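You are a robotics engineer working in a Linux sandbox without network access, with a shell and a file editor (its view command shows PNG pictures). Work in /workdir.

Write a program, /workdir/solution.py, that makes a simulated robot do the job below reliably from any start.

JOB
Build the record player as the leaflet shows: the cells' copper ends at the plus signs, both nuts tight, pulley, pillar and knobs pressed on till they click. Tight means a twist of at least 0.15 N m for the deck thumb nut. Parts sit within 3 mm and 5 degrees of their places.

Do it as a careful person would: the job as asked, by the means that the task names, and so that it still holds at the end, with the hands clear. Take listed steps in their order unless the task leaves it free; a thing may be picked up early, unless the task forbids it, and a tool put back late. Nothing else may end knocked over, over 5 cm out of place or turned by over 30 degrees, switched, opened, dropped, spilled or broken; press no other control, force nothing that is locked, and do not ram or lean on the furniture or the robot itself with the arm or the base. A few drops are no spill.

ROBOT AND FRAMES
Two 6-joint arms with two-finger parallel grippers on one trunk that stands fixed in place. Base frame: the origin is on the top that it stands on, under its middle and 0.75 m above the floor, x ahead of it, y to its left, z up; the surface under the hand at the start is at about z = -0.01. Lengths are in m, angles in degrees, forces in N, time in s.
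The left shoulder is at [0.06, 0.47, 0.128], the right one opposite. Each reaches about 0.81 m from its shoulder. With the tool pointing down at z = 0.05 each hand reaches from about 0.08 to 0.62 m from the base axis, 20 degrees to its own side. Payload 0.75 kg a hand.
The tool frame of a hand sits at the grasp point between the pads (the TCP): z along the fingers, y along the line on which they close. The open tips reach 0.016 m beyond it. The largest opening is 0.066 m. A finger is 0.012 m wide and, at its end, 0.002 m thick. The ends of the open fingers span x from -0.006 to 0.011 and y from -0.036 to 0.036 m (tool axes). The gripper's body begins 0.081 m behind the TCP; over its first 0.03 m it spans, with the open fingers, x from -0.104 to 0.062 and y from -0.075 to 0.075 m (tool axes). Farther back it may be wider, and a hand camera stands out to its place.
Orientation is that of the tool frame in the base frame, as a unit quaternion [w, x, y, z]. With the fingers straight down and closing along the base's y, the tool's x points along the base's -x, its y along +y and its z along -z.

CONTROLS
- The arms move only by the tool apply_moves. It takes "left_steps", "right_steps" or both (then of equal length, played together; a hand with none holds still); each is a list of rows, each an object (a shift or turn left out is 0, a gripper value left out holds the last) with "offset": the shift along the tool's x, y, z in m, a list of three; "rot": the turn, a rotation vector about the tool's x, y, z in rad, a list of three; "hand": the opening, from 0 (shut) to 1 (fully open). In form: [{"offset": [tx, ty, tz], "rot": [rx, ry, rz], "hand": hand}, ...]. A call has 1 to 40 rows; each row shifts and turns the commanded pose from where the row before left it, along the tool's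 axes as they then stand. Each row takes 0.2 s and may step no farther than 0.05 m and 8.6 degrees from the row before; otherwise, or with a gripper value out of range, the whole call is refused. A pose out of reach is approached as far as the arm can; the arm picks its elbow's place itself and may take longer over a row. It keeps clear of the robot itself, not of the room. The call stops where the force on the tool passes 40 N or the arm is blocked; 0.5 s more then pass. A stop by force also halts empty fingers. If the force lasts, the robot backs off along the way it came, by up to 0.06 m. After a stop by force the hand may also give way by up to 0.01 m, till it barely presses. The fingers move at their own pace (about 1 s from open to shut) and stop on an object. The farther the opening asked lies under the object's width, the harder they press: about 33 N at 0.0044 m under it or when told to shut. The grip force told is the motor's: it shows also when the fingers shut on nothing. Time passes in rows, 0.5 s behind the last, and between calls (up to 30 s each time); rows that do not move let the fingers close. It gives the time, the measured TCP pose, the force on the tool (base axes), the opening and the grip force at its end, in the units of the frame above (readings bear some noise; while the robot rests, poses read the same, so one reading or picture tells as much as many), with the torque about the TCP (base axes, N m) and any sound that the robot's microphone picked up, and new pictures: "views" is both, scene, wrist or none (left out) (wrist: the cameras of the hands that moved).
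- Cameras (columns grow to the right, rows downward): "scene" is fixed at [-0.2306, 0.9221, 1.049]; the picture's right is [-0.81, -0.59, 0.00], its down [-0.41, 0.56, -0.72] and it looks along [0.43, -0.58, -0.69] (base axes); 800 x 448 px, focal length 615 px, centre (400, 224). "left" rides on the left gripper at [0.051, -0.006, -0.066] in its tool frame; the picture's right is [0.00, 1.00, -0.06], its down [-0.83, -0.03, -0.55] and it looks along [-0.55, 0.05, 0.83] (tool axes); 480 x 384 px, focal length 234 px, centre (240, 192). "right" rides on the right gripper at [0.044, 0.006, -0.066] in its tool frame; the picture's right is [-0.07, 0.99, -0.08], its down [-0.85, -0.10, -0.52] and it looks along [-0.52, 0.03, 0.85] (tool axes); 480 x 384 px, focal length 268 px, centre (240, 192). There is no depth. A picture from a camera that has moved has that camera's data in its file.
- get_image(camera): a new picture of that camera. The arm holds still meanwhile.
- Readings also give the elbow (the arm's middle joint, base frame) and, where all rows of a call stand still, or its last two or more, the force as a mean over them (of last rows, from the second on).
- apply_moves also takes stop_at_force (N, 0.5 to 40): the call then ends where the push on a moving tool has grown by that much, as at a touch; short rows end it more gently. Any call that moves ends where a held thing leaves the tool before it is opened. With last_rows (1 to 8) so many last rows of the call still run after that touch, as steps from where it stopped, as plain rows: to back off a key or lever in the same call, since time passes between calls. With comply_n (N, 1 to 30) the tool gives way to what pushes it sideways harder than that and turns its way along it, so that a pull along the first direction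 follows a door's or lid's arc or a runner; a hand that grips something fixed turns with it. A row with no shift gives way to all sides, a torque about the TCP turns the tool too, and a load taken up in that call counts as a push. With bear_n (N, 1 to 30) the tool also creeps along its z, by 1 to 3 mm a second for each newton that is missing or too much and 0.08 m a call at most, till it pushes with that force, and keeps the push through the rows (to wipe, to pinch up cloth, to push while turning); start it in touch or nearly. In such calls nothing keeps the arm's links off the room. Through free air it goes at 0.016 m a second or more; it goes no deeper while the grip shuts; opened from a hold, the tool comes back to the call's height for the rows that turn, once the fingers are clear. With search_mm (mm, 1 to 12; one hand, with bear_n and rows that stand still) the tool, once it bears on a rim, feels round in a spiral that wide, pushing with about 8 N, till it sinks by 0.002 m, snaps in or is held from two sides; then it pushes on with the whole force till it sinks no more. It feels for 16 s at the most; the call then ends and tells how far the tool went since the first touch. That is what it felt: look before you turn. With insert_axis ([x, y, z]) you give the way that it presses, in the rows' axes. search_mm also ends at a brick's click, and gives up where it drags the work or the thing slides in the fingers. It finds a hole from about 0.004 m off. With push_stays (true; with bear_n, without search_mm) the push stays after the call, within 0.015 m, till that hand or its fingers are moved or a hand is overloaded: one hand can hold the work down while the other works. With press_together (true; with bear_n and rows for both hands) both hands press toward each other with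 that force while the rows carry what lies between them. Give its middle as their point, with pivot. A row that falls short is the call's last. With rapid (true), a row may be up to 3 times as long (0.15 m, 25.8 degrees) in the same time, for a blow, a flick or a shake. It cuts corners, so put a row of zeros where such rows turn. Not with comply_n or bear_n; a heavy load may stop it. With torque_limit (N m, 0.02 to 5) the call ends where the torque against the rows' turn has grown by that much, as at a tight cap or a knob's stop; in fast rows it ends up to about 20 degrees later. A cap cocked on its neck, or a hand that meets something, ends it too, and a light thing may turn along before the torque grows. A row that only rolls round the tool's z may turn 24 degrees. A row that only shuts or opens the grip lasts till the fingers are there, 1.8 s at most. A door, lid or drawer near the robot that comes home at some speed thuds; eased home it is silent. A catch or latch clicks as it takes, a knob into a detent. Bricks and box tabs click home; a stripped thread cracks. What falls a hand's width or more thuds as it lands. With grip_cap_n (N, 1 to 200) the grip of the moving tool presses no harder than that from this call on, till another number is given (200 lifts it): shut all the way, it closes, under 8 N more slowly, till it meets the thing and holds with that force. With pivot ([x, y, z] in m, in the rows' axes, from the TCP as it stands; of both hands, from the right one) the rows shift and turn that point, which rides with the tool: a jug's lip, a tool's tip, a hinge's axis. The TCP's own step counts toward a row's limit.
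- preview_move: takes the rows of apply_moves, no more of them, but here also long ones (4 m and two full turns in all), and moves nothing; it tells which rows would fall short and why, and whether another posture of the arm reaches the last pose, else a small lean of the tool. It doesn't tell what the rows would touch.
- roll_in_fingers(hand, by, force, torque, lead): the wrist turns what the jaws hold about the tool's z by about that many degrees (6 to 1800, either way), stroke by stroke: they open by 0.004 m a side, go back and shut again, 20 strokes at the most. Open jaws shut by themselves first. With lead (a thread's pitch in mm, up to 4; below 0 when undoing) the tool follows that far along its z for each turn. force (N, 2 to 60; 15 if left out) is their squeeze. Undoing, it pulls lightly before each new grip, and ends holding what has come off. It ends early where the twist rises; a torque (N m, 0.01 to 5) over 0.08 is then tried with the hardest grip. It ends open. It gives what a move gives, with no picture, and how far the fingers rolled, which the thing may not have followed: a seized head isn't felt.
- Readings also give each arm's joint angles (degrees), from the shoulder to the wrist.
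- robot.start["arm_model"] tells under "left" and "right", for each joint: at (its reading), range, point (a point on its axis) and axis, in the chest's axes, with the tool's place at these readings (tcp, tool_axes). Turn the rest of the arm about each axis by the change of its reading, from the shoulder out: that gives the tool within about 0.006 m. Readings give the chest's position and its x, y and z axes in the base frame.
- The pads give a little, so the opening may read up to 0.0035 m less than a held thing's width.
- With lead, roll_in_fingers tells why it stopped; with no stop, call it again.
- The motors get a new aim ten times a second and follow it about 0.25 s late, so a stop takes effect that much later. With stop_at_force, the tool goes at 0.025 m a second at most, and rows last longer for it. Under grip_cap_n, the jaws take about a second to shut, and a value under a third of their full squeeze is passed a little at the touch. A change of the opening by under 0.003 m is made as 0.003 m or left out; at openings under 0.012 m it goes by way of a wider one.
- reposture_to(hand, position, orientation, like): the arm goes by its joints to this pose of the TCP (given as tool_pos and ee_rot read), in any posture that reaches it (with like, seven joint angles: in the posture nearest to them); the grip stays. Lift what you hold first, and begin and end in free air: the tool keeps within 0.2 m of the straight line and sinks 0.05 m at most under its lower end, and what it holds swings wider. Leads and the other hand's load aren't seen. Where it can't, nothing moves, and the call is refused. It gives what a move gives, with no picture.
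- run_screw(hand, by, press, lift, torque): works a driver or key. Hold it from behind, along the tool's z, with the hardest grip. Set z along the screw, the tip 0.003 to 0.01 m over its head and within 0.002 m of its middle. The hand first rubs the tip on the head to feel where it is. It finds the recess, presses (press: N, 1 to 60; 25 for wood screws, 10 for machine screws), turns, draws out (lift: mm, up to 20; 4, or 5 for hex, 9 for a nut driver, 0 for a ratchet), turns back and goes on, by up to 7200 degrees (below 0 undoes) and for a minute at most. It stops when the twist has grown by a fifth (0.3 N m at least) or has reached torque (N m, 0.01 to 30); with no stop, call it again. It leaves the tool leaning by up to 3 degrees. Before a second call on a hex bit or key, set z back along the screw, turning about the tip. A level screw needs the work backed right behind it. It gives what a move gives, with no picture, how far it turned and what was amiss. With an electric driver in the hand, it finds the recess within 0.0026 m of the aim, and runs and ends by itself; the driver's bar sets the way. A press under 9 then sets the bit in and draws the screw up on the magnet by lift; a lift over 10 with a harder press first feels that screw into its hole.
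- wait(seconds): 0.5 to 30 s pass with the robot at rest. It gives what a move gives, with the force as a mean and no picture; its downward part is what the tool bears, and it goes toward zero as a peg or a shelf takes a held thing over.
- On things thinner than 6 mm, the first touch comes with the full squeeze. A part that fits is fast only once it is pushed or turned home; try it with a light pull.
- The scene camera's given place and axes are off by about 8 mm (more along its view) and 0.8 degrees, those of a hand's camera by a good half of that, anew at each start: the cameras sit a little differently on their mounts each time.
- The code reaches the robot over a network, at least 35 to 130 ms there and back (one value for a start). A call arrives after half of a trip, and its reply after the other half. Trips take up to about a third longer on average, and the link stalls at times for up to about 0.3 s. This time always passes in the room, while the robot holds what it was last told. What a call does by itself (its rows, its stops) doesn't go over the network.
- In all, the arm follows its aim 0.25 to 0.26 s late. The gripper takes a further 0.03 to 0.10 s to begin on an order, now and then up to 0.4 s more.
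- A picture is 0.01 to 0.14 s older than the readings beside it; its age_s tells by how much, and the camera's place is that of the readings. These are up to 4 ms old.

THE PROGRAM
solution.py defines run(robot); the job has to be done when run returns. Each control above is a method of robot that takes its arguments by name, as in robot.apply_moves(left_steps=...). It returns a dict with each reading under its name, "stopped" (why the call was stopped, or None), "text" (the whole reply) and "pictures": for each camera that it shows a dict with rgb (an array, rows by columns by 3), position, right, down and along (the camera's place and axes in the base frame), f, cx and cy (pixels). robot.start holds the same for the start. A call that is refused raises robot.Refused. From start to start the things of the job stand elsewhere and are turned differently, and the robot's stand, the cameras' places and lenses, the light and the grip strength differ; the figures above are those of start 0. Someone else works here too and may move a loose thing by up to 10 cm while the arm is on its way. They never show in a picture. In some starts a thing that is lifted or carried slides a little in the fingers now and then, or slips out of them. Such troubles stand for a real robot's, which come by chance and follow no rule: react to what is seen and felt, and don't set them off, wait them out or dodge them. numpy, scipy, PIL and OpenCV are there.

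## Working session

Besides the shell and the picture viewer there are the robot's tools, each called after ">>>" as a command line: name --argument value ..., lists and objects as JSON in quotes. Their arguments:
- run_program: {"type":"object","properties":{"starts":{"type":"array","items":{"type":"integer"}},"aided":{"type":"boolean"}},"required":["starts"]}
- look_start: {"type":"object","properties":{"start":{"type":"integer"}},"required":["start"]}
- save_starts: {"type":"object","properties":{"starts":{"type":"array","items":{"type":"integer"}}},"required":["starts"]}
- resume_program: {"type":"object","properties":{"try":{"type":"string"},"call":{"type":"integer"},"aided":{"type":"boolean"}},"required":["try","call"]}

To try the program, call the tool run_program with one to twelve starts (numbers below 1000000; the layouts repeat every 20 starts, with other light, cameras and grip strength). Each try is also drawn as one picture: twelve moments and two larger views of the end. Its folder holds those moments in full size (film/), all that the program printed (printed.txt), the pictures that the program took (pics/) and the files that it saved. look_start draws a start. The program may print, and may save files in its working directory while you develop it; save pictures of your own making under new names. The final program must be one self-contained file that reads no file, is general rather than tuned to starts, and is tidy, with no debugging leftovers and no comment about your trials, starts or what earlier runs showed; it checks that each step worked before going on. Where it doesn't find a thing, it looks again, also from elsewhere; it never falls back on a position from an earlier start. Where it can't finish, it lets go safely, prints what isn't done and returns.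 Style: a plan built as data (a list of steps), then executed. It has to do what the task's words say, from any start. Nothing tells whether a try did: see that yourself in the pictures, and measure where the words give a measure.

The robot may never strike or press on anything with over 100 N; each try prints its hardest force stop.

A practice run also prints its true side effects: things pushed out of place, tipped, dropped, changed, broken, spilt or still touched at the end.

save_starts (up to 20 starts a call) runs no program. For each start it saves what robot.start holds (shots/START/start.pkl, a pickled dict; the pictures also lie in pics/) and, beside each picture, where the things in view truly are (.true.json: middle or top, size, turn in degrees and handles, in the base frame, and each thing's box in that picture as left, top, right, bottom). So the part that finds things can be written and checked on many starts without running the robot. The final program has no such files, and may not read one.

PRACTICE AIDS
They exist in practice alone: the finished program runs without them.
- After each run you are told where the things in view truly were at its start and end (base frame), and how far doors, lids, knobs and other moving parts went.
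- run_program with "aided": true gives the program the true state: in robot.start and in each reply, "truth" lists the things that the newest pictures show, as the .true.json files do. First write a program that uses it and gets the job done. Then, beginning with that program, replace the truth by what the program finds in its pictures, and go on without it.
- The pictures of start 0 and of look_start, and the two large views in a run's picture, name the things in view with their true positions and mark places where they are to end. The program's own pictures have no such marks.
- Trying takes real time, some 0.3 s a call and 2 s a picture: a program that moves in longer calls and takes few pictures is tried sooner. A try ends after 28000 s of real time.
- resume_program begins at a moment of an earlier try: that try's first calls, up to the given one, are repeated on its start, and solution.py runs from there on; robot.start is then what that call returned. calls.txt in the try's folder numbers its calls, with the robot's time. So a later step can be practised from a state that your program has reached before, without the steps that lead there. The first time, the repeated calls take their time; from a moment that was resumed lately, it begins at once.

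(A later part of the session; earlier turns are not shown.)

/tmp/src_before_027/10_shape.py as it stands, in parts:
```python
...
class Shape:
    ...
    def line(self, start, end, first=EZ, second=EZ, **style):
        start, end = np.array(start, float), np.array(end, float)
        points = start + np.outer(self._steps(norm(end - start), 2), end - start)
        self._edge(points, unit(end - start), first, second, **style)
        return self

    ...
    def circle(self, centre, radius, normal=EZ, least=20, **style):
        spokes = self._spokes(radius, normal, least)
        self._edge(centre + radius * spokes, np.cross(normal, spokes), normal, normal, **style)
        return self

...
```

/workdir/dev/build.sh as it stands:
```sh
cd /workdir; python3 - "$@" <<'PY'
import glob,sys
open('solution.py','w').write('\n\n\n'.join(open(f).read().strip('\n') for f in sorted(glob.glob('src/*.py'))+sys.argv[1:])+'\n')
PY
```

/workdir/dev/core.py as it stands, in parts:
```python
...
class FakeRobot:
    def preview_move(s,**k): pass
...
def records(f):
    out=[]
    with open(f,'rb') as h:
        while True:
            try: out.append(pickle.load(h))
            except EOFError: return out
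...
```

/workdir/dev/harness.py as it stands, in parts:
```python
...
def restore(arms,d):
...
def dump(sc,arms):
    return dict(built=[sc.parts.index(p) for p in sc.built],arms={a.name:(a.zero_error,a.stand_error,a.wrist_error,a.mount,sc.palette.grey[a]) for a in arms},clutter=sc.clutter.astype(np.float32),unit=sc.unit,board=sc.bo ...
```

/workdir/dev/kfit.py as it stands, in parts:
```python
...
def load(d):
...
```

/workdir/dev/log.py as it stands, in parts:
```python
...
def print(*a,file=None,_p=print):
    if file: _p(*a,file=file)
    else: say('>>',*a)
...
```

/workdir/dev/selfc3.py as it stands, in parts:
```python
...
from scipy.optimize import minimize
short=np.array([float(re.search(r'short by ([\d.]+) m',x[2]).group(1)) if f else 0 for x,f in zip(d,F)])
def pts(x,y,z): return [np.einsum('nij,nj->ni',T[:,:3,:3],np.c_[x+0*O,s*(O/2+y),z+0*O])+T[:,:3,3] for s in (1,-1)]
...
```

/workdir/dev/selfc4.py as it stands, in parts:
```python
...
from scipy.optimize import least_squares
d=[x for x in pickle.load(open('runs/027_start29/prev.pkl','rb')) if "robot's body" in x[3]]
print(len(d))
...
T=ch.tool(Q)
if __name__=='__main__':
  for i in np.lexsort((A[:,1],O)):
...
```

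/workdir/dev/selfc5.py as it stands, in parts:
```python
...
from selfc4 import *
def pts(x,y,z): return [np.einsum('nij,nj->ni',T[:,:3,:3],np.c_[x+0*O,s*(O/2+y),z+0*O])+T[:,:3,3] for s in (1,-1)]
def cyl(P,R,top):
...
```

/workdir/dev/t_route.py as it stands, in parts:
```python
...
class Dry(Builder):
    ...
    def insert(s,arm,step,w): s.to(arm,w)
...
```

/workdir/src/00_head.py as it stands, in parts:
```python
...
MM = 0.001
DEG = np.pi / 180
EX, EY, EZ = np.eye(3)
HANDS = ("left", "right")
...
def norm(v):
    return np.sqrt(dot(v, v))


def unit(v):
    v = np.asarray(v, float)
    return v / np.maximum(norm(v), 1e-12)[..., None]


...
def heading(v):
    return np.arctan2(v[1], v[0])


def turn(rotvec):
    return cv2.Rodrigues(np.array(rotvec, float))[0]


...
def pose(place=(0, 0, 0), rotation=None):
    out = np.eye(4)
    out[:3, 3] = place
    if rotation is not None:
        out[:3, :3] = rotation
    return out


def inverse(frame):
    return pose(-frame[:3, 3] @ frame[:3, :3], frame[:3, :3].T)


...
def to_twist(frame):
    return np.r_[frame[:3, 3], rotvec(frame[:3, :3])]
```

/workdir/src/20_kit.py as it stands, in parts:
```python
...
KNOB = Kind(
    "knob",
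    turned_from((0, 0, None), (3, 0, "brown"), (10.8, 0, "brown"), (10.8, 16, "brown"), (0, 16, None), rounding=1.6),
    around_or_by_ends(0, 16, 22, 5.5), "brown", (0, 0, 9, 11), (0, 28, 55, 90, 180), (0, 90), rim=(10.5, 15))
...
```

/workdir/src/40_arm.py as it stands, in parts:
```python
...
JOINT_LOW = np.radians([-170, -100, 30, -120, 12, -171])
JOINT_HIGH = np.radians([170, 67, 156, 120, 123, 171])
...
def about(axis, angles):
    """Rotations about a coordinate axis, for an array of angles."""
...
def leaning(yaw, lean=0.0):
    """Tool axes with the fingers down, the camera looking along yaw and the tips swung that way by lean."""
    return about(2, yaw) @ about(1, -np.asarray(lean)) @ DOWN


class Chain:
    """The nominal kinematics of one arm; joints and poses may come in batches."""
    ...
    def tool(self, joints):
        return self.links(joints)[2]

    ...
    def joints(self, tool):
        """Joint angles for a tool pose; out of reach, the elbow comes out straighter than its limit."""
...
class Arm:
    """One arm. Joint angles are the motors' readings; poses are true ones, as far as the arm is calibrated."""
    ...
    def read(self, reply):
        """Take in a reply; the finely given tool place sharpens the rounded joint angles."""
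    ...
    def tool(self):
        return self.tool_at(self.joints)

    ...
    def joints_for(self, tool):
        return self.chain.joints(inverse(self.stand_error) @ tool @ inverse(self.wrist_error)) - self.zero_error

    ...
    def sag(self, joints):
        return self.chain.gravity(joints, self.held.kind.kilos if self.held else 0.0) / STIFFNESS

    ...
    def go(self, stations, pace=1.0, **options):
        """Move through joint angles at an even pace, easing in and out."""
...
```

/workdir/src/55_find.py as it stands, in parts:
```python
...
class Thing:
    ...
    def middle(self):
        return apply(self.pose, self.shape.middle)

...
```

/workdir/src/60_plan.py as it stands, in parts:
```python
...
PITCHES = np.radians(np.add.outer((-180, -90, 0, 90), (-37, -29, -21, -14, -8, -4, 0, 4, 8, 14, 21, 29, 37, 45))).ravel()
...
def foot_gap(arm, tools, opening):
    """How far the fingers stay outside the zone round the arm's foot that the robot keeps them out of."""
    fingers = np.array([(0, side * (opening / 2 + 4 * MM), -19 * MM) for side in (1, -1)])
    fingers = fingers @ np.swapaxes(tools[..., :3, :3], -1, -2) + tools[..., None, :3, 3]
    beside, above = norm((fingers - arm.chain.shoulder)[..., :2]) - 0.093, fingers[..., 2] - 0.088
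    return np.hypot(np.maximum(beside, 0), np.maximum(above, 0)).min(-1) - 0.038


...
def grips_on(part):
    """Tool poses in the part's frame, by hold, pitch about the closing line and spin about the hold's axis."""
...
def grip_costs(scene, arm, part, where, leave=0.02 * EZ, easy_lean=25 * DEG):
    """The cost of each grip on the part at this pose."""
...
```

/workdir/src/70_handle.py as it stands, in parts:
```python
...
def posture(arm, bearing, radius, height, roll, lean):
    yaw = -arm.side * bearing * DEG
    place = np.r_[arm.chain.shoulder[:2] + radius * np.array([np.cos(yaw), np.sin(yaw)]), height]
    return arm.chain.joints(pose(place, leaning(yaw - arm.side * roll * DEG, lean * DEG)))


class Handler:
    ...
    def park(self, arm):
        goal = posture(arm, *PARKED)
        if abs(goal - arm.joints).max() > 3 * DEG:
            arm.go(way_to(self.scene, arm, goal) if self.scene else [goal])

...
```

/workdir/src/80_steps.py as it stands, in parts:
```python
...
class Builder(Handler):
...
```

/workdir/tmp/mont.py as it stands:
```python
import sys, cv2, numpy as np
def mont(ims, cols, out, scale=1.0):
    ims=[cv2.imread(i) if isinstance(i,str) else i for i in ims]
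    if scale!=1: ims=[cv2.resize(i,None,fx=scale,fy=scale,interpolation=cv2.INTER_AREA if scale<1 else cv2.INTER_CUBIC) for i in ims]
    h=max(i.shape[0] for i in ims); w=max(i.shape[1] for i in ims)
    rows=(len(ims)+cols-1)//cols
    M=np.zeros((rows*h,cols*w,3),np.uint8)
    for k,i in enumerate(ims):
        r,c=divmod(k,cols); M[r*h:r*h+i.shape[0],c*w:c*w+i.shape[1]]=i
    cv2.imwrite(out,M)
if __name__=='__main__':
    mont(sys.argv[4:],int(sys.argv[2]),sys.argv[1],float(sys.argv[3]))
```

View /workdir/tmp/a.png

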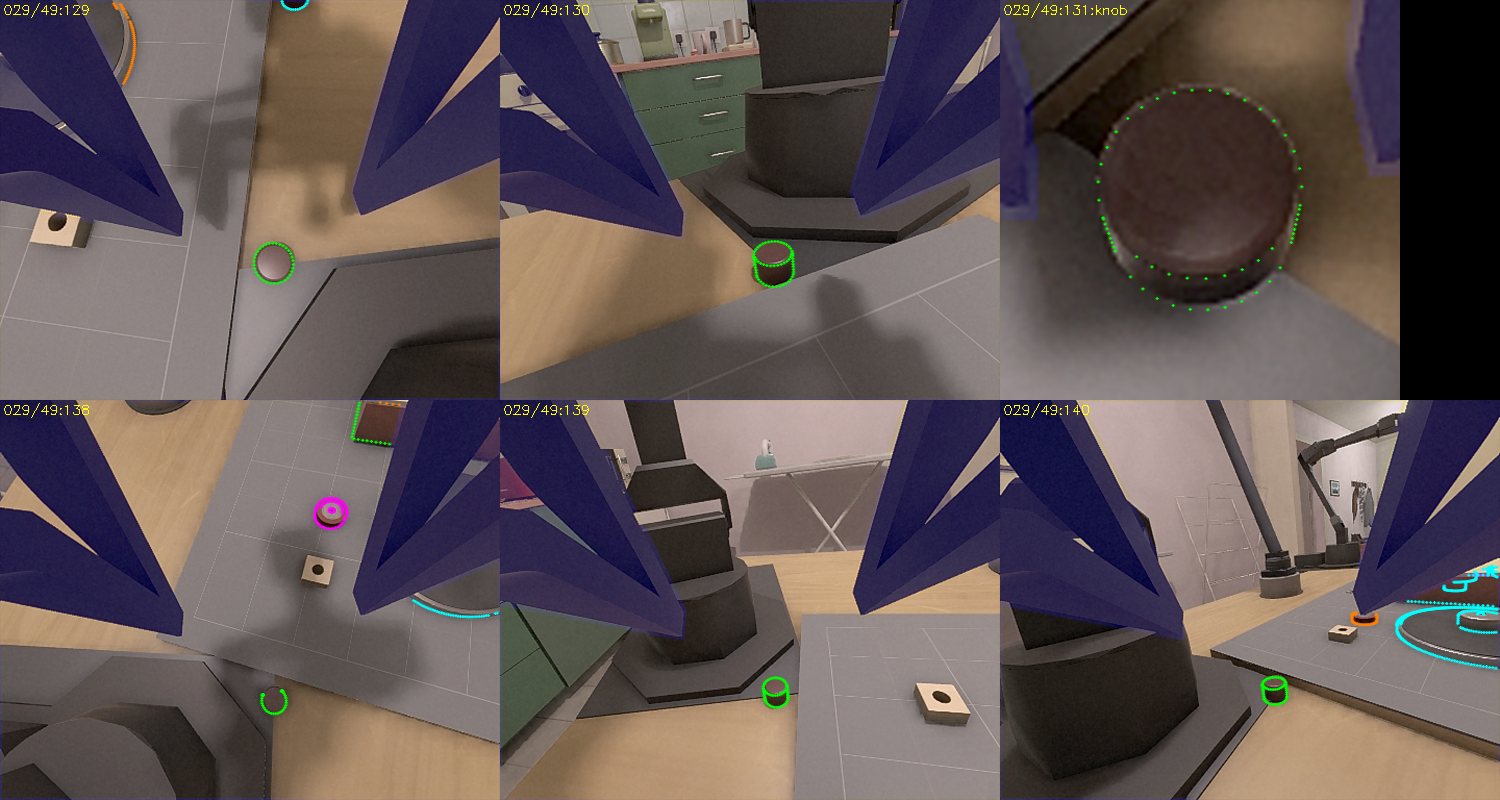

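```bash
cd /workdir && grep -n "body" runs/029_start49/calls.txt | head -20; sed -n 1090,1096p runs/029_start49/calls.txt | cut -c1-300; cat > dev/selfc6.py <<'E'
exec(open('/workdir/dev/core.py').read())
M=records('/workdir/runs/029_start49/moves.pkl'); a=Arm(FakeRobot(9),'right')
def d(q):
    T=a.chain.tool(q); p=T[:3,3]-a.chain.shoulder; yaw=heading(p); rad=unit(p*(1,1,0))
    return 'r%3.0f z%3.0f b%3.0f lean_r%+3.0f lean_t%+3.0f q6 %+4.0f q3 %3.0f gap %3.0f/%3.0f'%(norm(p[:2])/MM,T[2,3]/MM,yaw/DEG,np.arcsin(T[:3,2]@rad)/DEG,np.arcsin(T[:3,2]@np.cross(EZ,rad))/DEG,q[5]/DEG,q[2]/DEG,foot_gap(a,T,.032)/MM,foot_gap(a,T,.066)/MM)
for i,(n,q0,a0,aims,q,F,T,o,s,k) in enumerate(M):
    if n=='right' and i>900 and len(aims) and i+1<len(M):
        nxt=[m for m in M[i+1:] if m[0]==n]
        if nxt and abs(nxt[0][2]-aims[-1]).max()>1e-6:
            print(i,len(aims),'open %.0f'%(o/MM),'| at',d(q),'| goal',d(aims[-1]))
E
python3 dev/selfc6.py
```

```text
1090 1523.6 s apply_moves
1091 1523.7 s get_image
1092 1533.2 s apply_moves
1093 1533.3 s get_image
1094 1534.5 s apply_moves
1095 1539.1 s apply_moves
1096 1539.9 s reposture_to
941 5 open 31 | at r135 z 34 b 31 lean_r-11 lean_t -2 q6   -6 q3 152 gap   6/  7 | goal r135 z 27 b 31 lean_r-11 lean_t -2 q6   -5 q3 153 gap   6/  7
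946 34 open 31 | at r137 z 98 b 31 lean_r-16 lean_t -6 q6  -12 q3 142 gap  14/ 13 | goal r136 z 43 b 31 lean_r-16 lean_t -6 q6  -11 q3 149 gap   6/  4
955 32 open 31 | at r136 z 76 b 31 lean_r-11 lean_t -3 q6  -15 q3 148 gap   4/  2 | goal r136 z 43 b 31 lean_r-10 lean_t -3 q6  -13 q3 152 gap   4/  2
961 5 open 31 | at r137 z 42 b 31 lean_r-11 lean_t -3 q6  -14 q3 151 gap   4/  2 | goal r135 z 28 b 31 lean_r-10 lean_t -3 q6  -13 q3 153 gap   3/  1
970 20 open 31 | at r139 z 97 b 32 lean_r-26 lean_t-18 q6  -17 q3 138 gap  13/  7 | goal r141 z 46 b 32 lean_r-25 lean_t-19 q6  -16 q3 143 gap   7/ -0
976 5 open 31 | at r134 z 36 b 31 lean_r-11 lean_t -2 q6   -6 q3 152 gap   5/  6 | goal r135 z 27 b 31 lean_r-11 lean_t -2 q6   -6 q3 153 gap   6/  7
985 24 open 31 | at r140 z101 b 33 lean_r-21 lean_t-23 q6  -23 q3 139 gap  12/  5 | goal r141 z 47 b 32 lean_r-21 lean_t-23 q6  -20 q3 144 gap   3/ -7
990 28 open 31 | at r136 z100 b 29 lean_r-17 lean_t+25 q6  +31 q3 141 gap   6/ -2 | goal r135 z 45 b 30 lean_r-17 lean_t+26 q6  +25 q3 147 gap  -6/-19
999 29 open 31 | at r134 z100 b 29 lean_r-21 lean_t+22 q6  +25 q3 140 gap   7/  1 | goal r136 z 44 b 30 lean_r-21 lean_t+22 q6  +21 q3 145 gap  -2/-12
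1005 5 open 31 | at r136 z 34 b 31 lean_r-11 lean_t -2 q6   -6 q3 152 gap   7/  7 | goal r136 z 28 b 31 lean_r-11 lean_t -2 q6   -7 q3 153 gap   7/  8
1014 29 open 31 | at r136 z100 b 29 lean_r-22 lean_t+22 q6  +25 q3 140 gap   9/  2 | goal r136 z 45 b 30 lean_r-21 lean_t+22 q6  +21 q3 145 gap  -2/-12
1019 38 open 31 | at r142 z100 b 33 lean_r-26 lean_t-28 q6  -20 q3 136 gap  14/  6 | goal r142 z 47 b 32 lean_r-26 lean_t-28 q6  -16 q3 141 gap   6/ -4
1028 28 open 31 | at r136 z100 b 29 lean_r-22 lean_t+22 q6  +25 q3 140 gap   9/  2 | goal r135 z 45 b 30 lean_r-21 lean_t+22 q6  +21 q3 145 gap  -2/-12
1033 38 open 31 | at r136 z102 b 31 lean_r -9 lean_t -7 q6  -39 q3 145 gap   7/  1 | goal r134 z 43 b 32 lean_r -8 lean_t -7 q6  -36 q3 153 gap  -8/-19
```

```bash
cd /workdir && cat > body.py <<'E'
def run(robot):
    b=Builder(robot); rng=np.random.default_rng(2); out=[]
    for arm,opening,count in ((b.arms[1],0.031,1100),(b.arms[1],0.066,350),(b.arms[0],0.031,350)):
        arm.go([posture(arm,30,0.26,0.12,0,0)],opening=opening,rest=3)
        for k in range(count):
            bearing,z,r=rng.uniform(-20,110),rng.uniform(0.005,0.06) if k%2 else rng.uniform(0.06,0.2),rng.uniform(0.10,0.16)
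            yaw=-arm.side*bearing*DEG
            spin=rng.uniform(-50,50) if k%4<2 else rng.uniform(-165,165)
            tilt=turn(about(2,yaw)@np.array([rng.normal()*10,-rng.uniform(-42,8),0])*DEG)
            q=arm.chain.joints(pose(np.r_[arm.chain.shoulder[:2]+r*np.array([np.cos(yaw),np.sin(yaw)]),z],tilt@leaning(yaw+spin*DEG)))
            if not ((q>JOINT_LOW)&(q<JOINT_HIGH+[0,0,.08,0,0,0])).all(): continue
            P=arm.chain.tool(np.vstack([np.linspace(arm.aim,np.r_[arm.aim[:5],q[5]],4),np.linspace(np.r_[arm.aim[:5],q[5]],q,3)[1:]]))
            rows=[dict(offset=s[:3].tolist(),rot=s[3:].tolist()) for s in (to_twist(inverse(a)@c) for a,c in zip(P,P[1:]))]
            rep=robot.preview_move(**{arm.name+'_steps':rows})
            other=None
            if k<40:
                rows[0]['hand']=1.0 if opening<.05 else 0.2
                other=robot.preview_move(**{arm.name+'_steps':rows})['text']
            out.append((arm.name,opening,q,rep['text'],other))
        b.park(arm)
    pickle.dump(out,open('prev.pkl','wb')); print(len(out))
E
bash dev/build.sh dev/harness.py body.py
```

```text
(no output)
```

>>> run_program --starts '[49]' --aided true

```text
start 49: the program ran to its end; ended at 133 s after 1795 calls; force stops 0; side effects: none; picture: runs/030_start49/film.png
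truly, at the start (base frame, m): record player case middle [0.37, -0.013, 0.04], turned -105.0 degrees; turntable motor middle [0.153, -0.147, 0.035], turned -103.0 degrees; small loudspeaker middle [0.033, -0.327, 0.012], turned -42.0 degrees; baby cell middle [0.194, 0.133, 0.022], turned -78.0 degrees; baby cell middle [0.108, 0.073, 0.011], turned 109.0 degrees; deck plate middle [0.392, 0.294, 0.034], turned 165.0 degrees; idler wheel middle [0.219, -0.216, 0.015], turned -103.0 degrees; turntable platter middle [0.333, -0.243, 0.022], turned -109.0 degrees; tone arm middle [0.244, 0.012, 0.019], turned 167.0 degrees; counterweight middle [0.201, 0.021, 0.019], turned 36.0 degrees; deck thumb nut middle [0.226, -0.382, 0.016], turned 179.0 degrees; deck thumb nut middle [0.357, -0.38, 0.016], turned 0.0 degrees; motor pulley middle [0.229, -0.155, 0.016], turned -103.0 degrees; tone arm pillar middle [0.204, -0.281, 0.032], turned -103.0 degrees; push-on control cap middle [0.169, -0.395, 0.006], turned -24.0 degrees; push-on control cap middle [0.368, -0.441, 0.006], turned -114.0 degrees
truly, at the end (base frame, m): record player case middle [0.37, -0.013, 0.04], turned -105.0 degrees; turntable motor middle [0.153, -0.147, 0.035], turned -103.0 degrees; small loudspeaker middle [0.033, -0.327, 0.012], turned -42.0 degrees; baby cell middle [0.194, 0.133, 0.022], turned -78.0 degrees; baby cell middle [0.108, 0.073, 0.011], turned 109.0 degrees; deck plate middle [0.392, 0.294, 0.034], turned 165.0 degrees; idler wheel middle [0.219, -0.216, 0.015], turned -103.0 degrees; turntable platter middle [0.333, -0.243, 0.022], turned -109.0 degrees; tone arm middle [0.244, 0.012, 0.019], turned 167.0 degrees; counterweight middle [0.201, 0.021, 0.019], turned 36.0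 degrees; deck thumb nut middle [0.226, -0.382, 0.016], turned 179.0 degrees; deck thumb nut middle [0.357, -0.38, 0.016], turned 0.0 degrees; motor pulley middle [0.229, -0.155, 0.016], turned -103.0 degrees; tone arm pillar middle [0.204, -0.281, 0.032], turned -103.0 degrees; push-on control cap middle [0.169, -0.395, 0.006], turned -24.0 degrees; push-on control cap middle [0.368, -0.441, 0.006], turned -114.0 degrees
1674
```

```bash
cd /workdir && cat > dev/selfc7.py <<'E'
import pickle,sys,re,collections
sys.path.insert(0,'dev')
from core import *
d=pickle.load(open('runs/030_start49/prev.pkl','rb'))
if __name__=='__main__':
  c=collections.Counter(re.sub(r'[-\d.]+','#',x[3])[:260] for x in d)
  for k,v in c.most_common(8): print(v,k)
  print([ (x[3][:150],x[4][:150]) for x in d if x[4] is not None and x[3]!=x[4]][:3])
ch=Chain((0,0,0.128))
d=[x for x in d if 'short' not in x[3] or "robot's body" in x[3]]
N=np.array([x[0] for x in d]); O=np.array([x[1] for x in d]); Q=np.array([x[2] for x in d]); T=ch.tool(Q)
S=np.array([float((re.findall(r'short by ([\d.]+) m',x[3]) or [0])[-1]) for x in d]); B=np.array(['short' in x[3] for x in d])
if __name__=='__main__':
  print(len(d),B.mean(),np.percentile(S[B],(0,10,25,50,75,90,100)))
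E
python3 dev/selfc7.py
```

```text
1053 every row is in reach
346 right hand would fall short: row # (row #: the arm would meet the robot's body; short by # m and # degrees; no clear posture reaches the last pose from here)
152 right hand would fall short: row # (row #: the arm would meet the robot's body; short by # m and # degrees; no clear posture reaches the last pose from here; it does with the tool turned by [#, #, #] degrees about the base axes)
88 left hand would fall short: row # (row #: the arm would meet the robot's body; short by # m and # degrees; no clear posture reaches the last pose from here)
35 left hand would fall short: row # (row #: the arm would meet the robot's body; short by # m and # degrees; no clear posture reaches the last pose from here; it does with the tool turned by [#, #, #] degrees about the base axes)
[]
1674 0.3709677419354839 [0.   0.01 0.01 0.03 0.04 0.05 0.07]
```

```bash
cd /workdir && cat > dev/selfc8.py <<'E'
import sys; sys.path.insert(0,'dev')
from selfc7 import *
from scipy.optimize import minimize
def pts(x,y,z,k): return np.array([np.einsum('nij,nj->ni',T[:,:3,:3],np.c_[x+0*O,s*(k*O/2+y),z+0*O])+T[:,:3,3] for s in (1,-1)])
def plot(P,name):
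    im=np.full((900,700,3),255,np.uint8); R=norm(P[...,:2]); i=R.argmin(0); p=P[i,np.arange(len(i))]
    for r in range(80,200,10): cv2.line(im,(int((r-70)*5),0),(int((r-70)*5),900),(220,220,220)); cv2.putText(im,str(r),(int((r-70)*5),890),0,.35,(0,0,0))
    for z in range(0,220,20): cv2.line(im,(0,870-z*4),(700,870-z*4),(220,220,220)); cv2.putText(im,str(z),(0,870-z*4),0,.35,(0,0,0))
    for q,b,s,o in zip(p,B,S,O): cv2.circle(im,(int((norm(q[:2])/MM-70)*5),int(870-q[2]/MM*4)),3,(0,0,255) if b else (0,160,0),-1 if o<.05 else 1)
    cv2.putText(im,name,(10,20),0,.6,(0,0,0)); return im
if __name__=='__main__':
    cv2.imwrite('tmp/a.png',np.hstack([plot(pts(0,.004,-.019,1),'fingers'),plot(pts(0,0,0,0),'tcp')]))
E
python3 dev/selfc8.py
```

```text
(no output)
```

View /workdir/tmp/a.png

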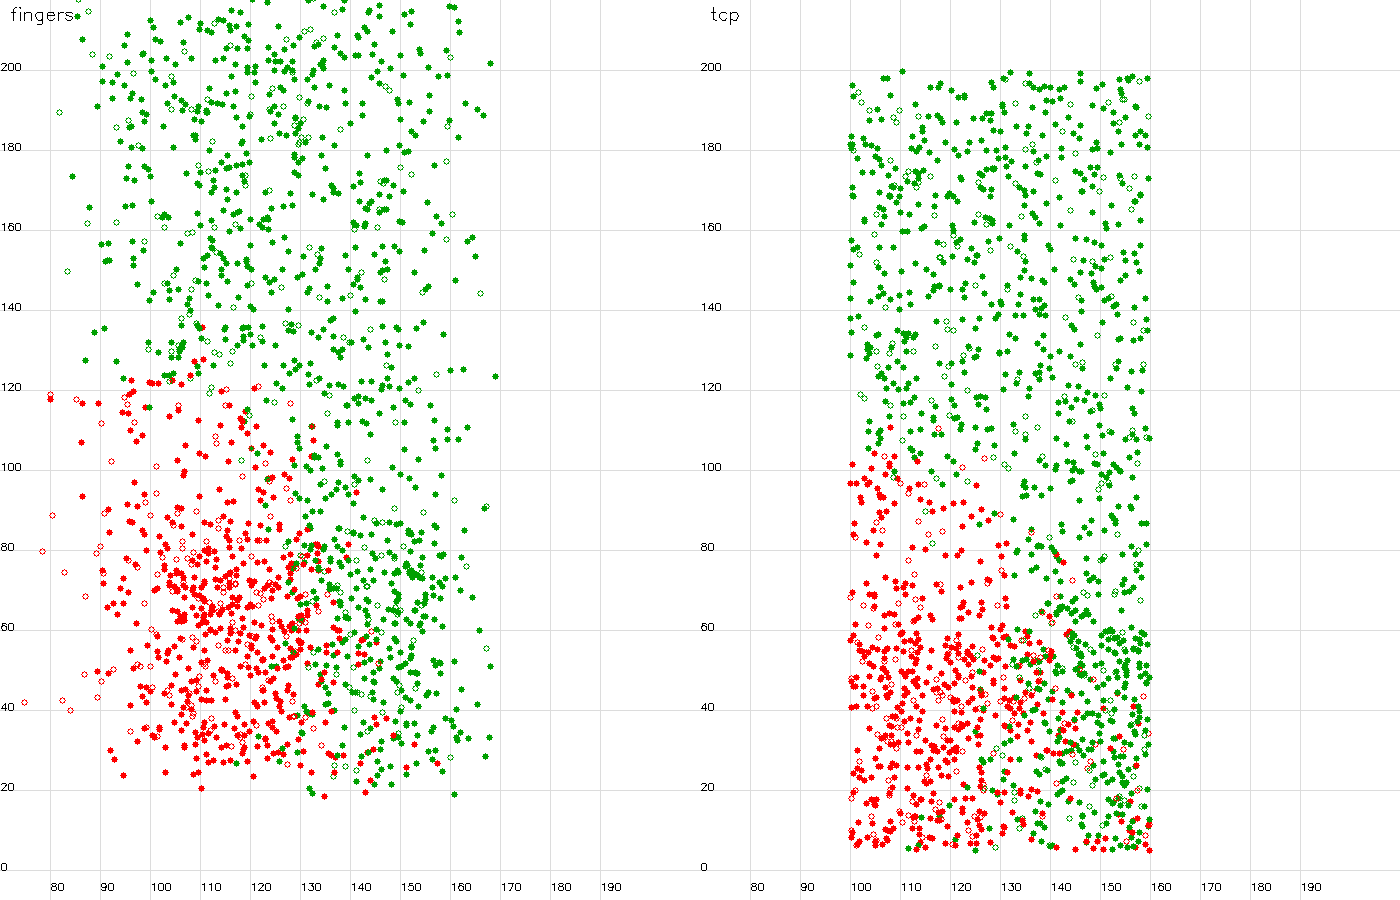

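```bash
cd /workdir && cat > dev/selfc9.py <<'E'
import sys; sys.path.insert(0,'dev')
from selfc8 import *
def top(P,name,sel):
    im=np.full((900,900,3),255,np.uint8); R=norm(P[...,:2]); i=R.argmin(0); p=P[i,np.arange(len(i))]*np.where(N=='left',-1,1)[:,None]**np.array([0,1,0])
    f=lambda x,y:(int(250+x*3.6),int(650-y*3.6))
    for r in range(100,170,10): cv2.circle(im,f(0,0),int(r*3.6),(220,220,220))
    for q,b,s,o in zip(p[sel],B[sel],S[sel],O[sel]): cv2.circle(im,f(*q[:2]/MM),3,(0,0,255) if b else (0,160,0),-1 if o<.05 else 1)
    cv2.putText(im,name,(10,20),0,.6,(0,0,0)); return im
P=pts(0,.004,-.019,1)
cv2.imwrite('tmp/a.png',np.hstack([top(P,'right',(N=='right')&(T[:,2,3]<.07)),top(P,'left',(N=='left')&(T[:,2,3]<.07))]))
E
python3 dev/selfc9.py
```

```text
(no output)
```

View /workdir/tmp/a.png

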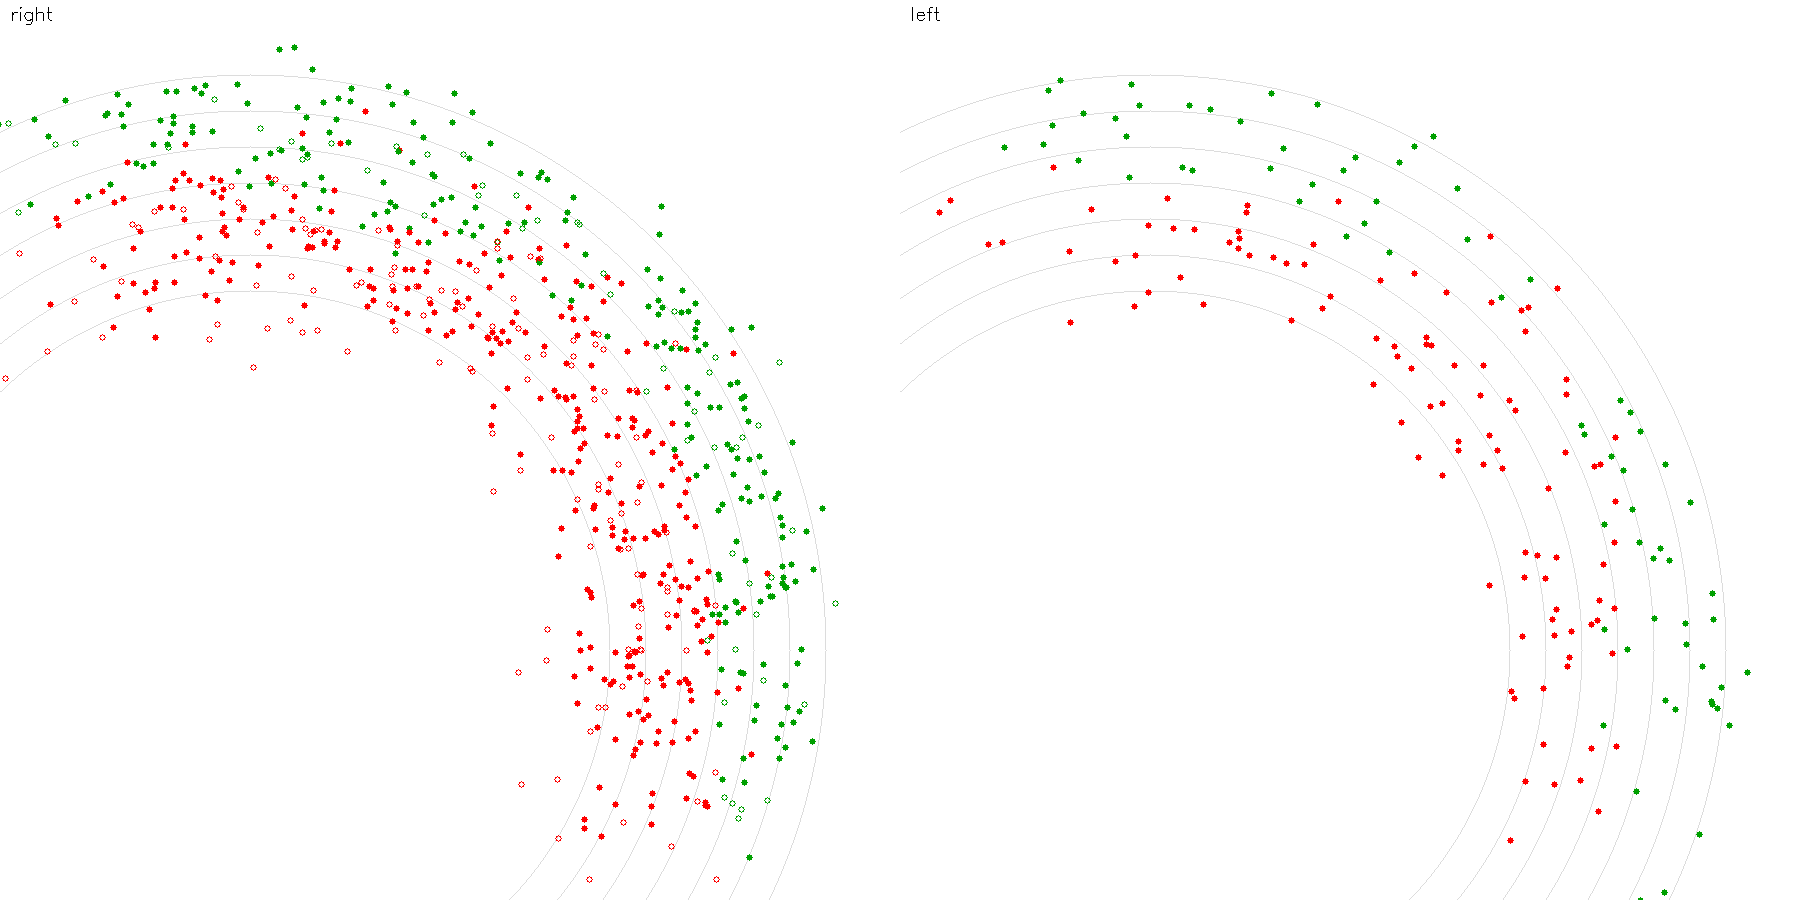

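```bash
cd /workdir && cat > dev/selfc10.py <<'E'
import sys; sys.path.insert(0,'dev')
from selfc8 import *
from scipy.optimize import least_squares
sel=(N=='right')&(abs(Q[:,5])<110*DEG)
Ts,Os,Bs,Ss=T[sel],O[sel],B[sel],S[sel]
def hp(x,y,z,k): return np.concatenate([[np.einsum('nij,nj->ni',Ts[:,:3,:3],np.c_[x+0*Os,s*(k*Os*500+y),z+0*Os])+Ts[:,:3,3]*1000] for s in (1,-1)])
def seg(P,a,b):
    t=np.clip((P-a)@(b-a)/((b-a)@(b-a)+1e-9),0,1); return norm(P-a-t[...,None]*(b-a))
def box(P,c,h,yaw):
    g=abs((P-c)@about(2,yaw*DEG))-h; return norm(np.maximum(g,0))+np.minimum(g.max(-1),0)
def m_caps(p): return seg(hp(*p[:3],p[3]/10),p[4:7],p[7:10]).min(0)-p[10]
def m_box(p): return box(hp(*p[:3],p[3]/10),np.r_[p[4:6],0],p[6:9],p[9]).min(0)-p[10]
def m_caps2(p): return np.minimum(m_caps(p[:11]),m_caps(np.r_[p[11:15],p[4:10],p[15]]))
def m_box2(p): return np.minimum(m_box(p[:11]),m_box(np.r_[p[11:15],p[4:10],p[15]]))
rng=np.random.default_rng(0)
for model,p0 in ((m_caps,[0,4,-19,10,0,-20,50,0,20,50,110]),(m_box,[0,4,-19,10,0,0,90,90,80,-20,35]),(m_caps2,[0,4,0,10,0,-20,50,0,20,50,110,0,4,-50,10,120]),(m_box2,[0,4,0,10,0,0,90,90,80,-20,30,0,4,-50,10,45])):
    f=lambda p:np.sqrt(np.logaddexp(0,np.where(Bs,1,-1)*model(p)/1.0)+1e-9)
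    best=min((least_squares(f,np.array(p0)+rng.normal(size=len(p0))*8,loss='soft_l1',max_nfev=60) for _ in range(8)),key=lambda r:r.cost)
    g=model(best.x); wrong=(g<0)!=Bs
    print(model.__name__,best.x.round(1),wrong.sum(),len(wrong),np.sort(g[wrong]).round())
E
python3 dev/selfc10.py
```

```text
m_caps [  1.9  -0.4 -23.1  10.2  19.2   8.1  50.2 -21.6  18.2  50.9 119.2] 77 1148 [-11. -11.  -9.  -9.  -8.  -7.  -7.  -6.  -5.  -5.  -5.  -4.  -4.  -3.  -3.  -3.  -3.  -2.  -2.  -2.  -2.  -2.  -1.  -1.  -1.  -1.  -1.  -1.  -1.  -1.  -1.  -1.  -1.  -0.   0.   0.   0.   0.   0.
   1.   1.   1.   2.   2.   2.   2.   2.   3.   3.   3.   3.   4.   4.   5.   5.   5.   5.   5.   6.   6.   6.   6.   7.   8.   8.   9.   9.  10.  10.  12.  12.  13.  15.  15.  17.  17.  20.]
m_box [   3.2    2.5  -22.3    9.3  -74.7 -330.3   24.6  356.2   52.6  -11.9  111.9] 76 1148 [-10. -10.  -9.  -8.  -8.  -7.  -7.  -6.  -6.  -5.  -5.  -4.  -4.  -3.  -3.  -3.  -3.  -2.  -2.  -2.  -2.  -2.  -2.  -1.  -1.  -1.  -1.  -1.  -1.  -0.  -0.  -0.  -0.  -0.   0.   0.   1.   1.   1.
   1.   1.   1.   1.   2.   2.   3.   3.   3.   3.   3.   4.   4.   4.   5.   5.   5.   6.   6.   6.   6.   7.   7.   8.   8.   8.   8.   9.  10.  11.  12.  12.  13.  14.  16.  18.  20.]
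m_caps2 [  4.3   3.1  -2.8   9.1 -25.9  21.8  47.5  23.1   9.1  48.5 102.4  15.7 111.4 -71.6 -50.6 118.3] 54 1148 [-13. -11.  -5.  -5.  -4.  -4.  -4.  -3.  -3.  -3.  -3.  -3.  -2.  -2.  -2.  -2.  -1.  -1.  -1.  -1.  -1.  -1.  -0.  -0.  -0.   0.   0.   1.   1.   1.   1.   1.   1.   2.   2.   3.   3.   3.   3.
   4.   4.   4.   5.   5.   5.   6.   6.   6.   6.   7.   7.   9.  11.  13.]
m_box2 [  8.4 -14.2   1.8  -6.2 -13.8  -9.9  40.3  36.4  51.8  -8.5  84.3  14.7   4.5 -65.1  18.3 104.9] 54 1148 [-12.  -9.  -7.  -6.  -5.  -5.  -4.  -4.  -4.  -4.  -3.  -2.  -2.  -2.  -2.  -2.  -1.  -1.  -1.  -1.  -1.  -1.  -1.  -0.  -0.   0.   0.   0.   0.   0.   0.   1.   1.   2.   2.   2.   2.   2.   2.
   2.   3.   3.   4.   4.   5.   6.   6.   7.   7.   7.   8.   9.  12.  14.]
```

```bash
cd /workdir && cat >> dev/selfc6.py <<'E'
for i in (940,941,946,970):
    n,q0,a0,aims,q,F,T,o,s,k=M[i]; print(i,'open before',M[i-1][7])
    for x in aims[-9:]: print('   ',d(x))
    print(' end',d(q))
E
python3 dev/selfc6.py | tail -40
```

```text
940 open before 0.0655
    r136 z157 b 30 lean_r-11 lean_t -2 q6   -7 q3 135 gap  61/ 61
    r136 z138 b 30 lean_r-11 lean_t -2 q6   -6 q3 138 gap  44/ 44
    r136 z119 b 31 lean_r-11 lean_t -2 q6   -6 q3 141 gap  29/ 29
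    r136 z 99 b 31 lean_r-11 lean_t -2 q6   -6 q3 144 gap  16/ 17
    r136 z 80 b 31 lean_r-11 lean_t -2 q6   -6 q3 147 gap   8/  9
    r136 z 61 b 31 lean_r-11 lean_t -2 q6   -6 q3 149 gap   7/  8
    r135 z 49 b 31 lean_r-11 lean_t -2 q6   -6 q3 151 gap   7/  7
    r135 z 44 b 31 lean_r-11 lean_t -2 q6   -6 q3 151 gap   6/  7
    r135 z 43 b 31 lean_r-11 lean_t -2 q6   -6 q3 151 gap   6/  7
 end r136 z 43 b 31 lean_r-11 lean_t -2 q6   -6 q3 151 gap   7/  8
941 open before 0.0306
    r136 z 40 b 31 lean_r-11 lean_t -2 q6   -6 q3 152 gap   7/  8
    r135 z 33 b 31 lean_r-11 lean_t -2 q6   -6 q3 152 gap   7/  8
    r135 z 29 b 31 lean_r-11 lean_t -2 q6   -6 q3 153 gap   7/  7
    r135 z 28 b 31 lean_r-11 lean_t -2 q6   -6 q3 153 gap   6/  7
    r135 z 27 b 31 lean_r-11 lean_t -2 q6   -5 q3 153 gap   6/  7
 end r135 z 34 b 31 lean_r-11 lean_t -2 q6   -6 q3 152 gap   6/  7
946 open before 0.0655
    r138 z121 b 31 lean_r-17 lean_t -6 q6   +2 q3 139 gap  33/ 33
    r138 z121 b 31 lean_r-16 lean_t -6 q6   -5 q3 139 gap  31/ 30
    r137 z120 b 30 lean_r-16 lean_t -5 q6  -12 q3 139 gap  29/ 28
    r137 z101 b 30 lean_r-16 lean_t -5 q6  -13 q3 142 gap  16/ 14
    r137 z 81 b 30 lean_r-16 lean_t -6 q6  -12 q3 144 gap   7/  5
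    r137 z 62 b 30 lean_r-16 lean_t -6 q6  -11 q3 147 gap   6/  4
    r136 z 50 b 31 lean_r-16 lean_t -6 q6  -11 q3 148 gap   6/  4
    r136 z 45 b 31 lean_r-16 lean_t -6 q6  -11 q3 148 gap   6/  4
    r136 z 43 b 31 lean_r-16 lean_t -6 q6  -11 q3 149 gap   6/  4
 end r137 z 98 b 31 lean_r-16 lean_t -6 q6  -12 q3 142 gap  14/ 13
970 open before 0.0655
    r137 z 96 b 30 lean_r-29 lean_t -9 q6   -9 q3 137 gap  17/ 15
    r138 z 97 b 30 lean_r-28 lean_t-12 q6  -12 q3 138 gap  15/ 12
    r138 z 97 b 31 lean_r-26 lean_t-15 q6  -15 q3 138 gap  14/ 10
    r140 z 98 b 32 lean_r-25 lean_t-18 q6  -18 q3 138 gap  14/  8
    r141 z 83 b 32 lean_r-25 lean_t-19 q6  -18 q3 139 gap   8/  1
    r141 z 64 b 32 lean_r-25 lean_t-19 q6  -16 q3 141 gap   7/ -0
    r141 z 53 b 32 lean_r-25 lean_t-19 q6  -16 q3 142 gap   7/ -0
    r141 z 48 b 32 lean_r-25 lean_t-19 q6  -16 q3 143 gap   7/ -0
    r141 z 46 b 32 lean_r-25 lean_t-19 q6  -16 q3 143 gap   7/ -0
 end r139 z 97 b 32 lean_r-26 lean_t-18 q6  -17 q3 138 gap  13/  7
```

```bash
cd /workdir && cat dev/relive.py; cat dev/ed.py; cat > /tmp/k.py <<'E'
exec(open('/workdir/dev/core.py').read()); exec(open('/workdir/dev/harness.py').read())
S=records('/workdir/runs/029_start49/states.pkl'); d=dict(S[0],**S[9])
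rb=FakeRobot(9); A=[Arm(rb,h) for h in HANDS]; sc=restore(A,d); arm=A[1]
part=min([p for p in sc.parts if p.kind is KNOB],key=lambda p:p.middle[0]); print(part.middle,sc.table)
c=grip_costs(sc,arm,part,part.pose); G=part.pose@grips_on(part)
for i in sorted(zip(*np.nonzero(np.isfinite(c))),key=lambda i:c[i])[:45]:
    q=arm.joints_for(G[i]); T=arm.chain.tool(q-arm.sag(q))
    print(i[0],'%.0f'%(PITCHES[i[1]]/DEG),'roll %.0f'%(q[5]/DEG),'cost %.1f'%c[i],'gap true %.0f nominal %.0f'%(foot_gap(arm,G[i],.031)/MM,foot_gap(arm,T,.031)/MM))
E
python3 /tmp/k.py
```

```text
exec(open('/workdir/dev/core.py').read()); exec(open('/workdir/dev/harness.py').read())
import functools
@functools.cache
def recs(r): return records(f'/workdir/runs/{r.split("/")[0]}_start{r.split("/")[1]}/views.pkl')
def relive(r,pics):
    S=records(f'/workdir/runs/{r.split("/")[0]}_start{r.split("/")[1]}/states.pkl'); R=recs(r); rb=FakeRobot(int(r.split('/')[1])%20); A=[Arm(rb,h) for h in HANDS]
    s=[x for x in S if PLAN[x['step']].what==R[pics[-1]]['tag']][0]; d=dict(S[0],**s); d['parts']=R[pics[-1]]['parts']; sc=restore(A,d); V=[]
    for n in pics:
        v=as_view(R[n]); v.arm=A[HANDS.index(R[n]['hand'])]; v.tool=R[n]['tool']; V.append(v)
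    return sc,V,A
def part_of(sc,name,v): return min((p for p in sc.parts if p.kind.name.startswith(name)),key=lambda p:norm(p.middle-apply(v.tool,(0,0,.06))))
def surveyed(r):
    sc,_,A=relive(r,(36,)); V=[]
    for R in recs(r)[:36]:
        v=as_view(R); v.arm=a=A[HANDS.index(R['hand'])]; v.tool=a.tool_at(R['joints']); v.pose=v.tool@a.mount; V.append(v)
    return sc,V,A
def sub(f,a,b):
    s=open(f).read(); assert s.count(a)==1,(f,a,s.count(a)); open(f,'w').write(s.replace(a,b))
def cut(f,a,b,new):
    s=open(f).read(); i=s.index(a); j=s.index(b,i) if b else len(s); open(f,'w').write(s[:i]+new+s[j:])
[ 0.18 -0.39  0.01] 6.0350325170200475e-05
0 -14 roll -11 cost 0.7 gap true 17 nominal 9
0 -21 roll -14 cost 0.9 gap true 17 nominal 10
0 -14 roll -17 cost 0.9 gap true 13 nominal 6
0 -8 roll -13 cost 1.0 gap true 14 nominal 6
0 -21 roll -18 cost 1.2 gap true 13 nominal 6
0 -8 roll -6 cost 1.2 gap true 17 nominal 10
0 -21 roll -9 cost 1.2 gap true 21 nominal 13
0 -29 roll -15 cost 1.4 gap true 16 nominal 10
0 -8 roll -21 cost 1.6 gap true 10 nominal 3
0 -14 roll -23 cost 1.7 gap true 9 nominal 2
0 -14 roll -5 cost 1.7 gap true 21 nominal 13
0 -29 roll -18 cost 1.9 gap true 12 nominal 6
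0 -29 roll -11 cost 2.0 gap true 21 nominal 14
0 -21 roll -23 cost 2.2 gap true 8 nominal 2
0 -37 roll -15 cost 2.4 gap true 15 nominal 10
0 -37 roll -12 cost 2.6 gap true 19 nominal 14
0 -8 roll -28 cost 2.7 gap true 7 nominal -1
0 -14 roll -29 cost 3.2 gap true 6 nominal -1
0 -29 roll -22 cost 3.3 gap true 7 nominal 2
0 -21 roll -4 cost 3.4 gap true 24 nominal 17
0 -21 roll -28 cost 4.0 gap true 4 nominal -1
0 -29 roll -7 cost 4.3 gap true 25 nominal 18
0 -8 roll -36 cost 4.4 gap true 3 nominal -4
0 -37 roll 19 cost 5.1 gap true 7 nominal -1
0 -45 roll 15 cost 5.1 gap true 9 nominal 2
0 -14 roll -35 cost 5.2 gap true 2 nominal -4
0 -37 roll -18 cost 5.4 gap true 9 nominal 6
0 -8 roll 1 cost 6.2 gap true 19 nominal 12
0 -29 roll 23 cost 6.4 gap true 4 nominal -3
0 -21 roll -33 cost 6.6 gap true 0 nominal -5
0 -29 roll 20 cost 6.6 gap true 9 nominal 1
0 -8 roll -43 cost 6.6 gap true -0 nominal -7
0 -29 roll -3 cost 6.7 gap true 28 nominal 21
0 -37 roll 21 cost 6.9 gap true 2 nominal -6
0 -37 roll 16 cost 7.1 gap true 12 nominal 5
0 -29 roll -26 cost 7.4 gap true 2 nominal -2
0 -45 roll 17 cost 7.5 gap true 3 nominal -3
0 -37 roll -9 cost 7.6 gap true 24 nominal 18
0 -29 roll 27 cost 7.8 gap true -0 nominal -8
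0 -14 roll -42 cost 7.9 gap true -2 nominal -8
0 -21 roll 25 cost 8.2 gap true 6 nominal -2
0 -21 roll 30 cost 8.3 gap true 2 nominal -6
0 -14 roll 1 cost 8.8 gap true 22 nominal 15
0 -21 roll 35 cost 9.4 gap true -2 nominal -10
0 -14 roll 38 cost 10.6 gap true -0 nominal -8
```

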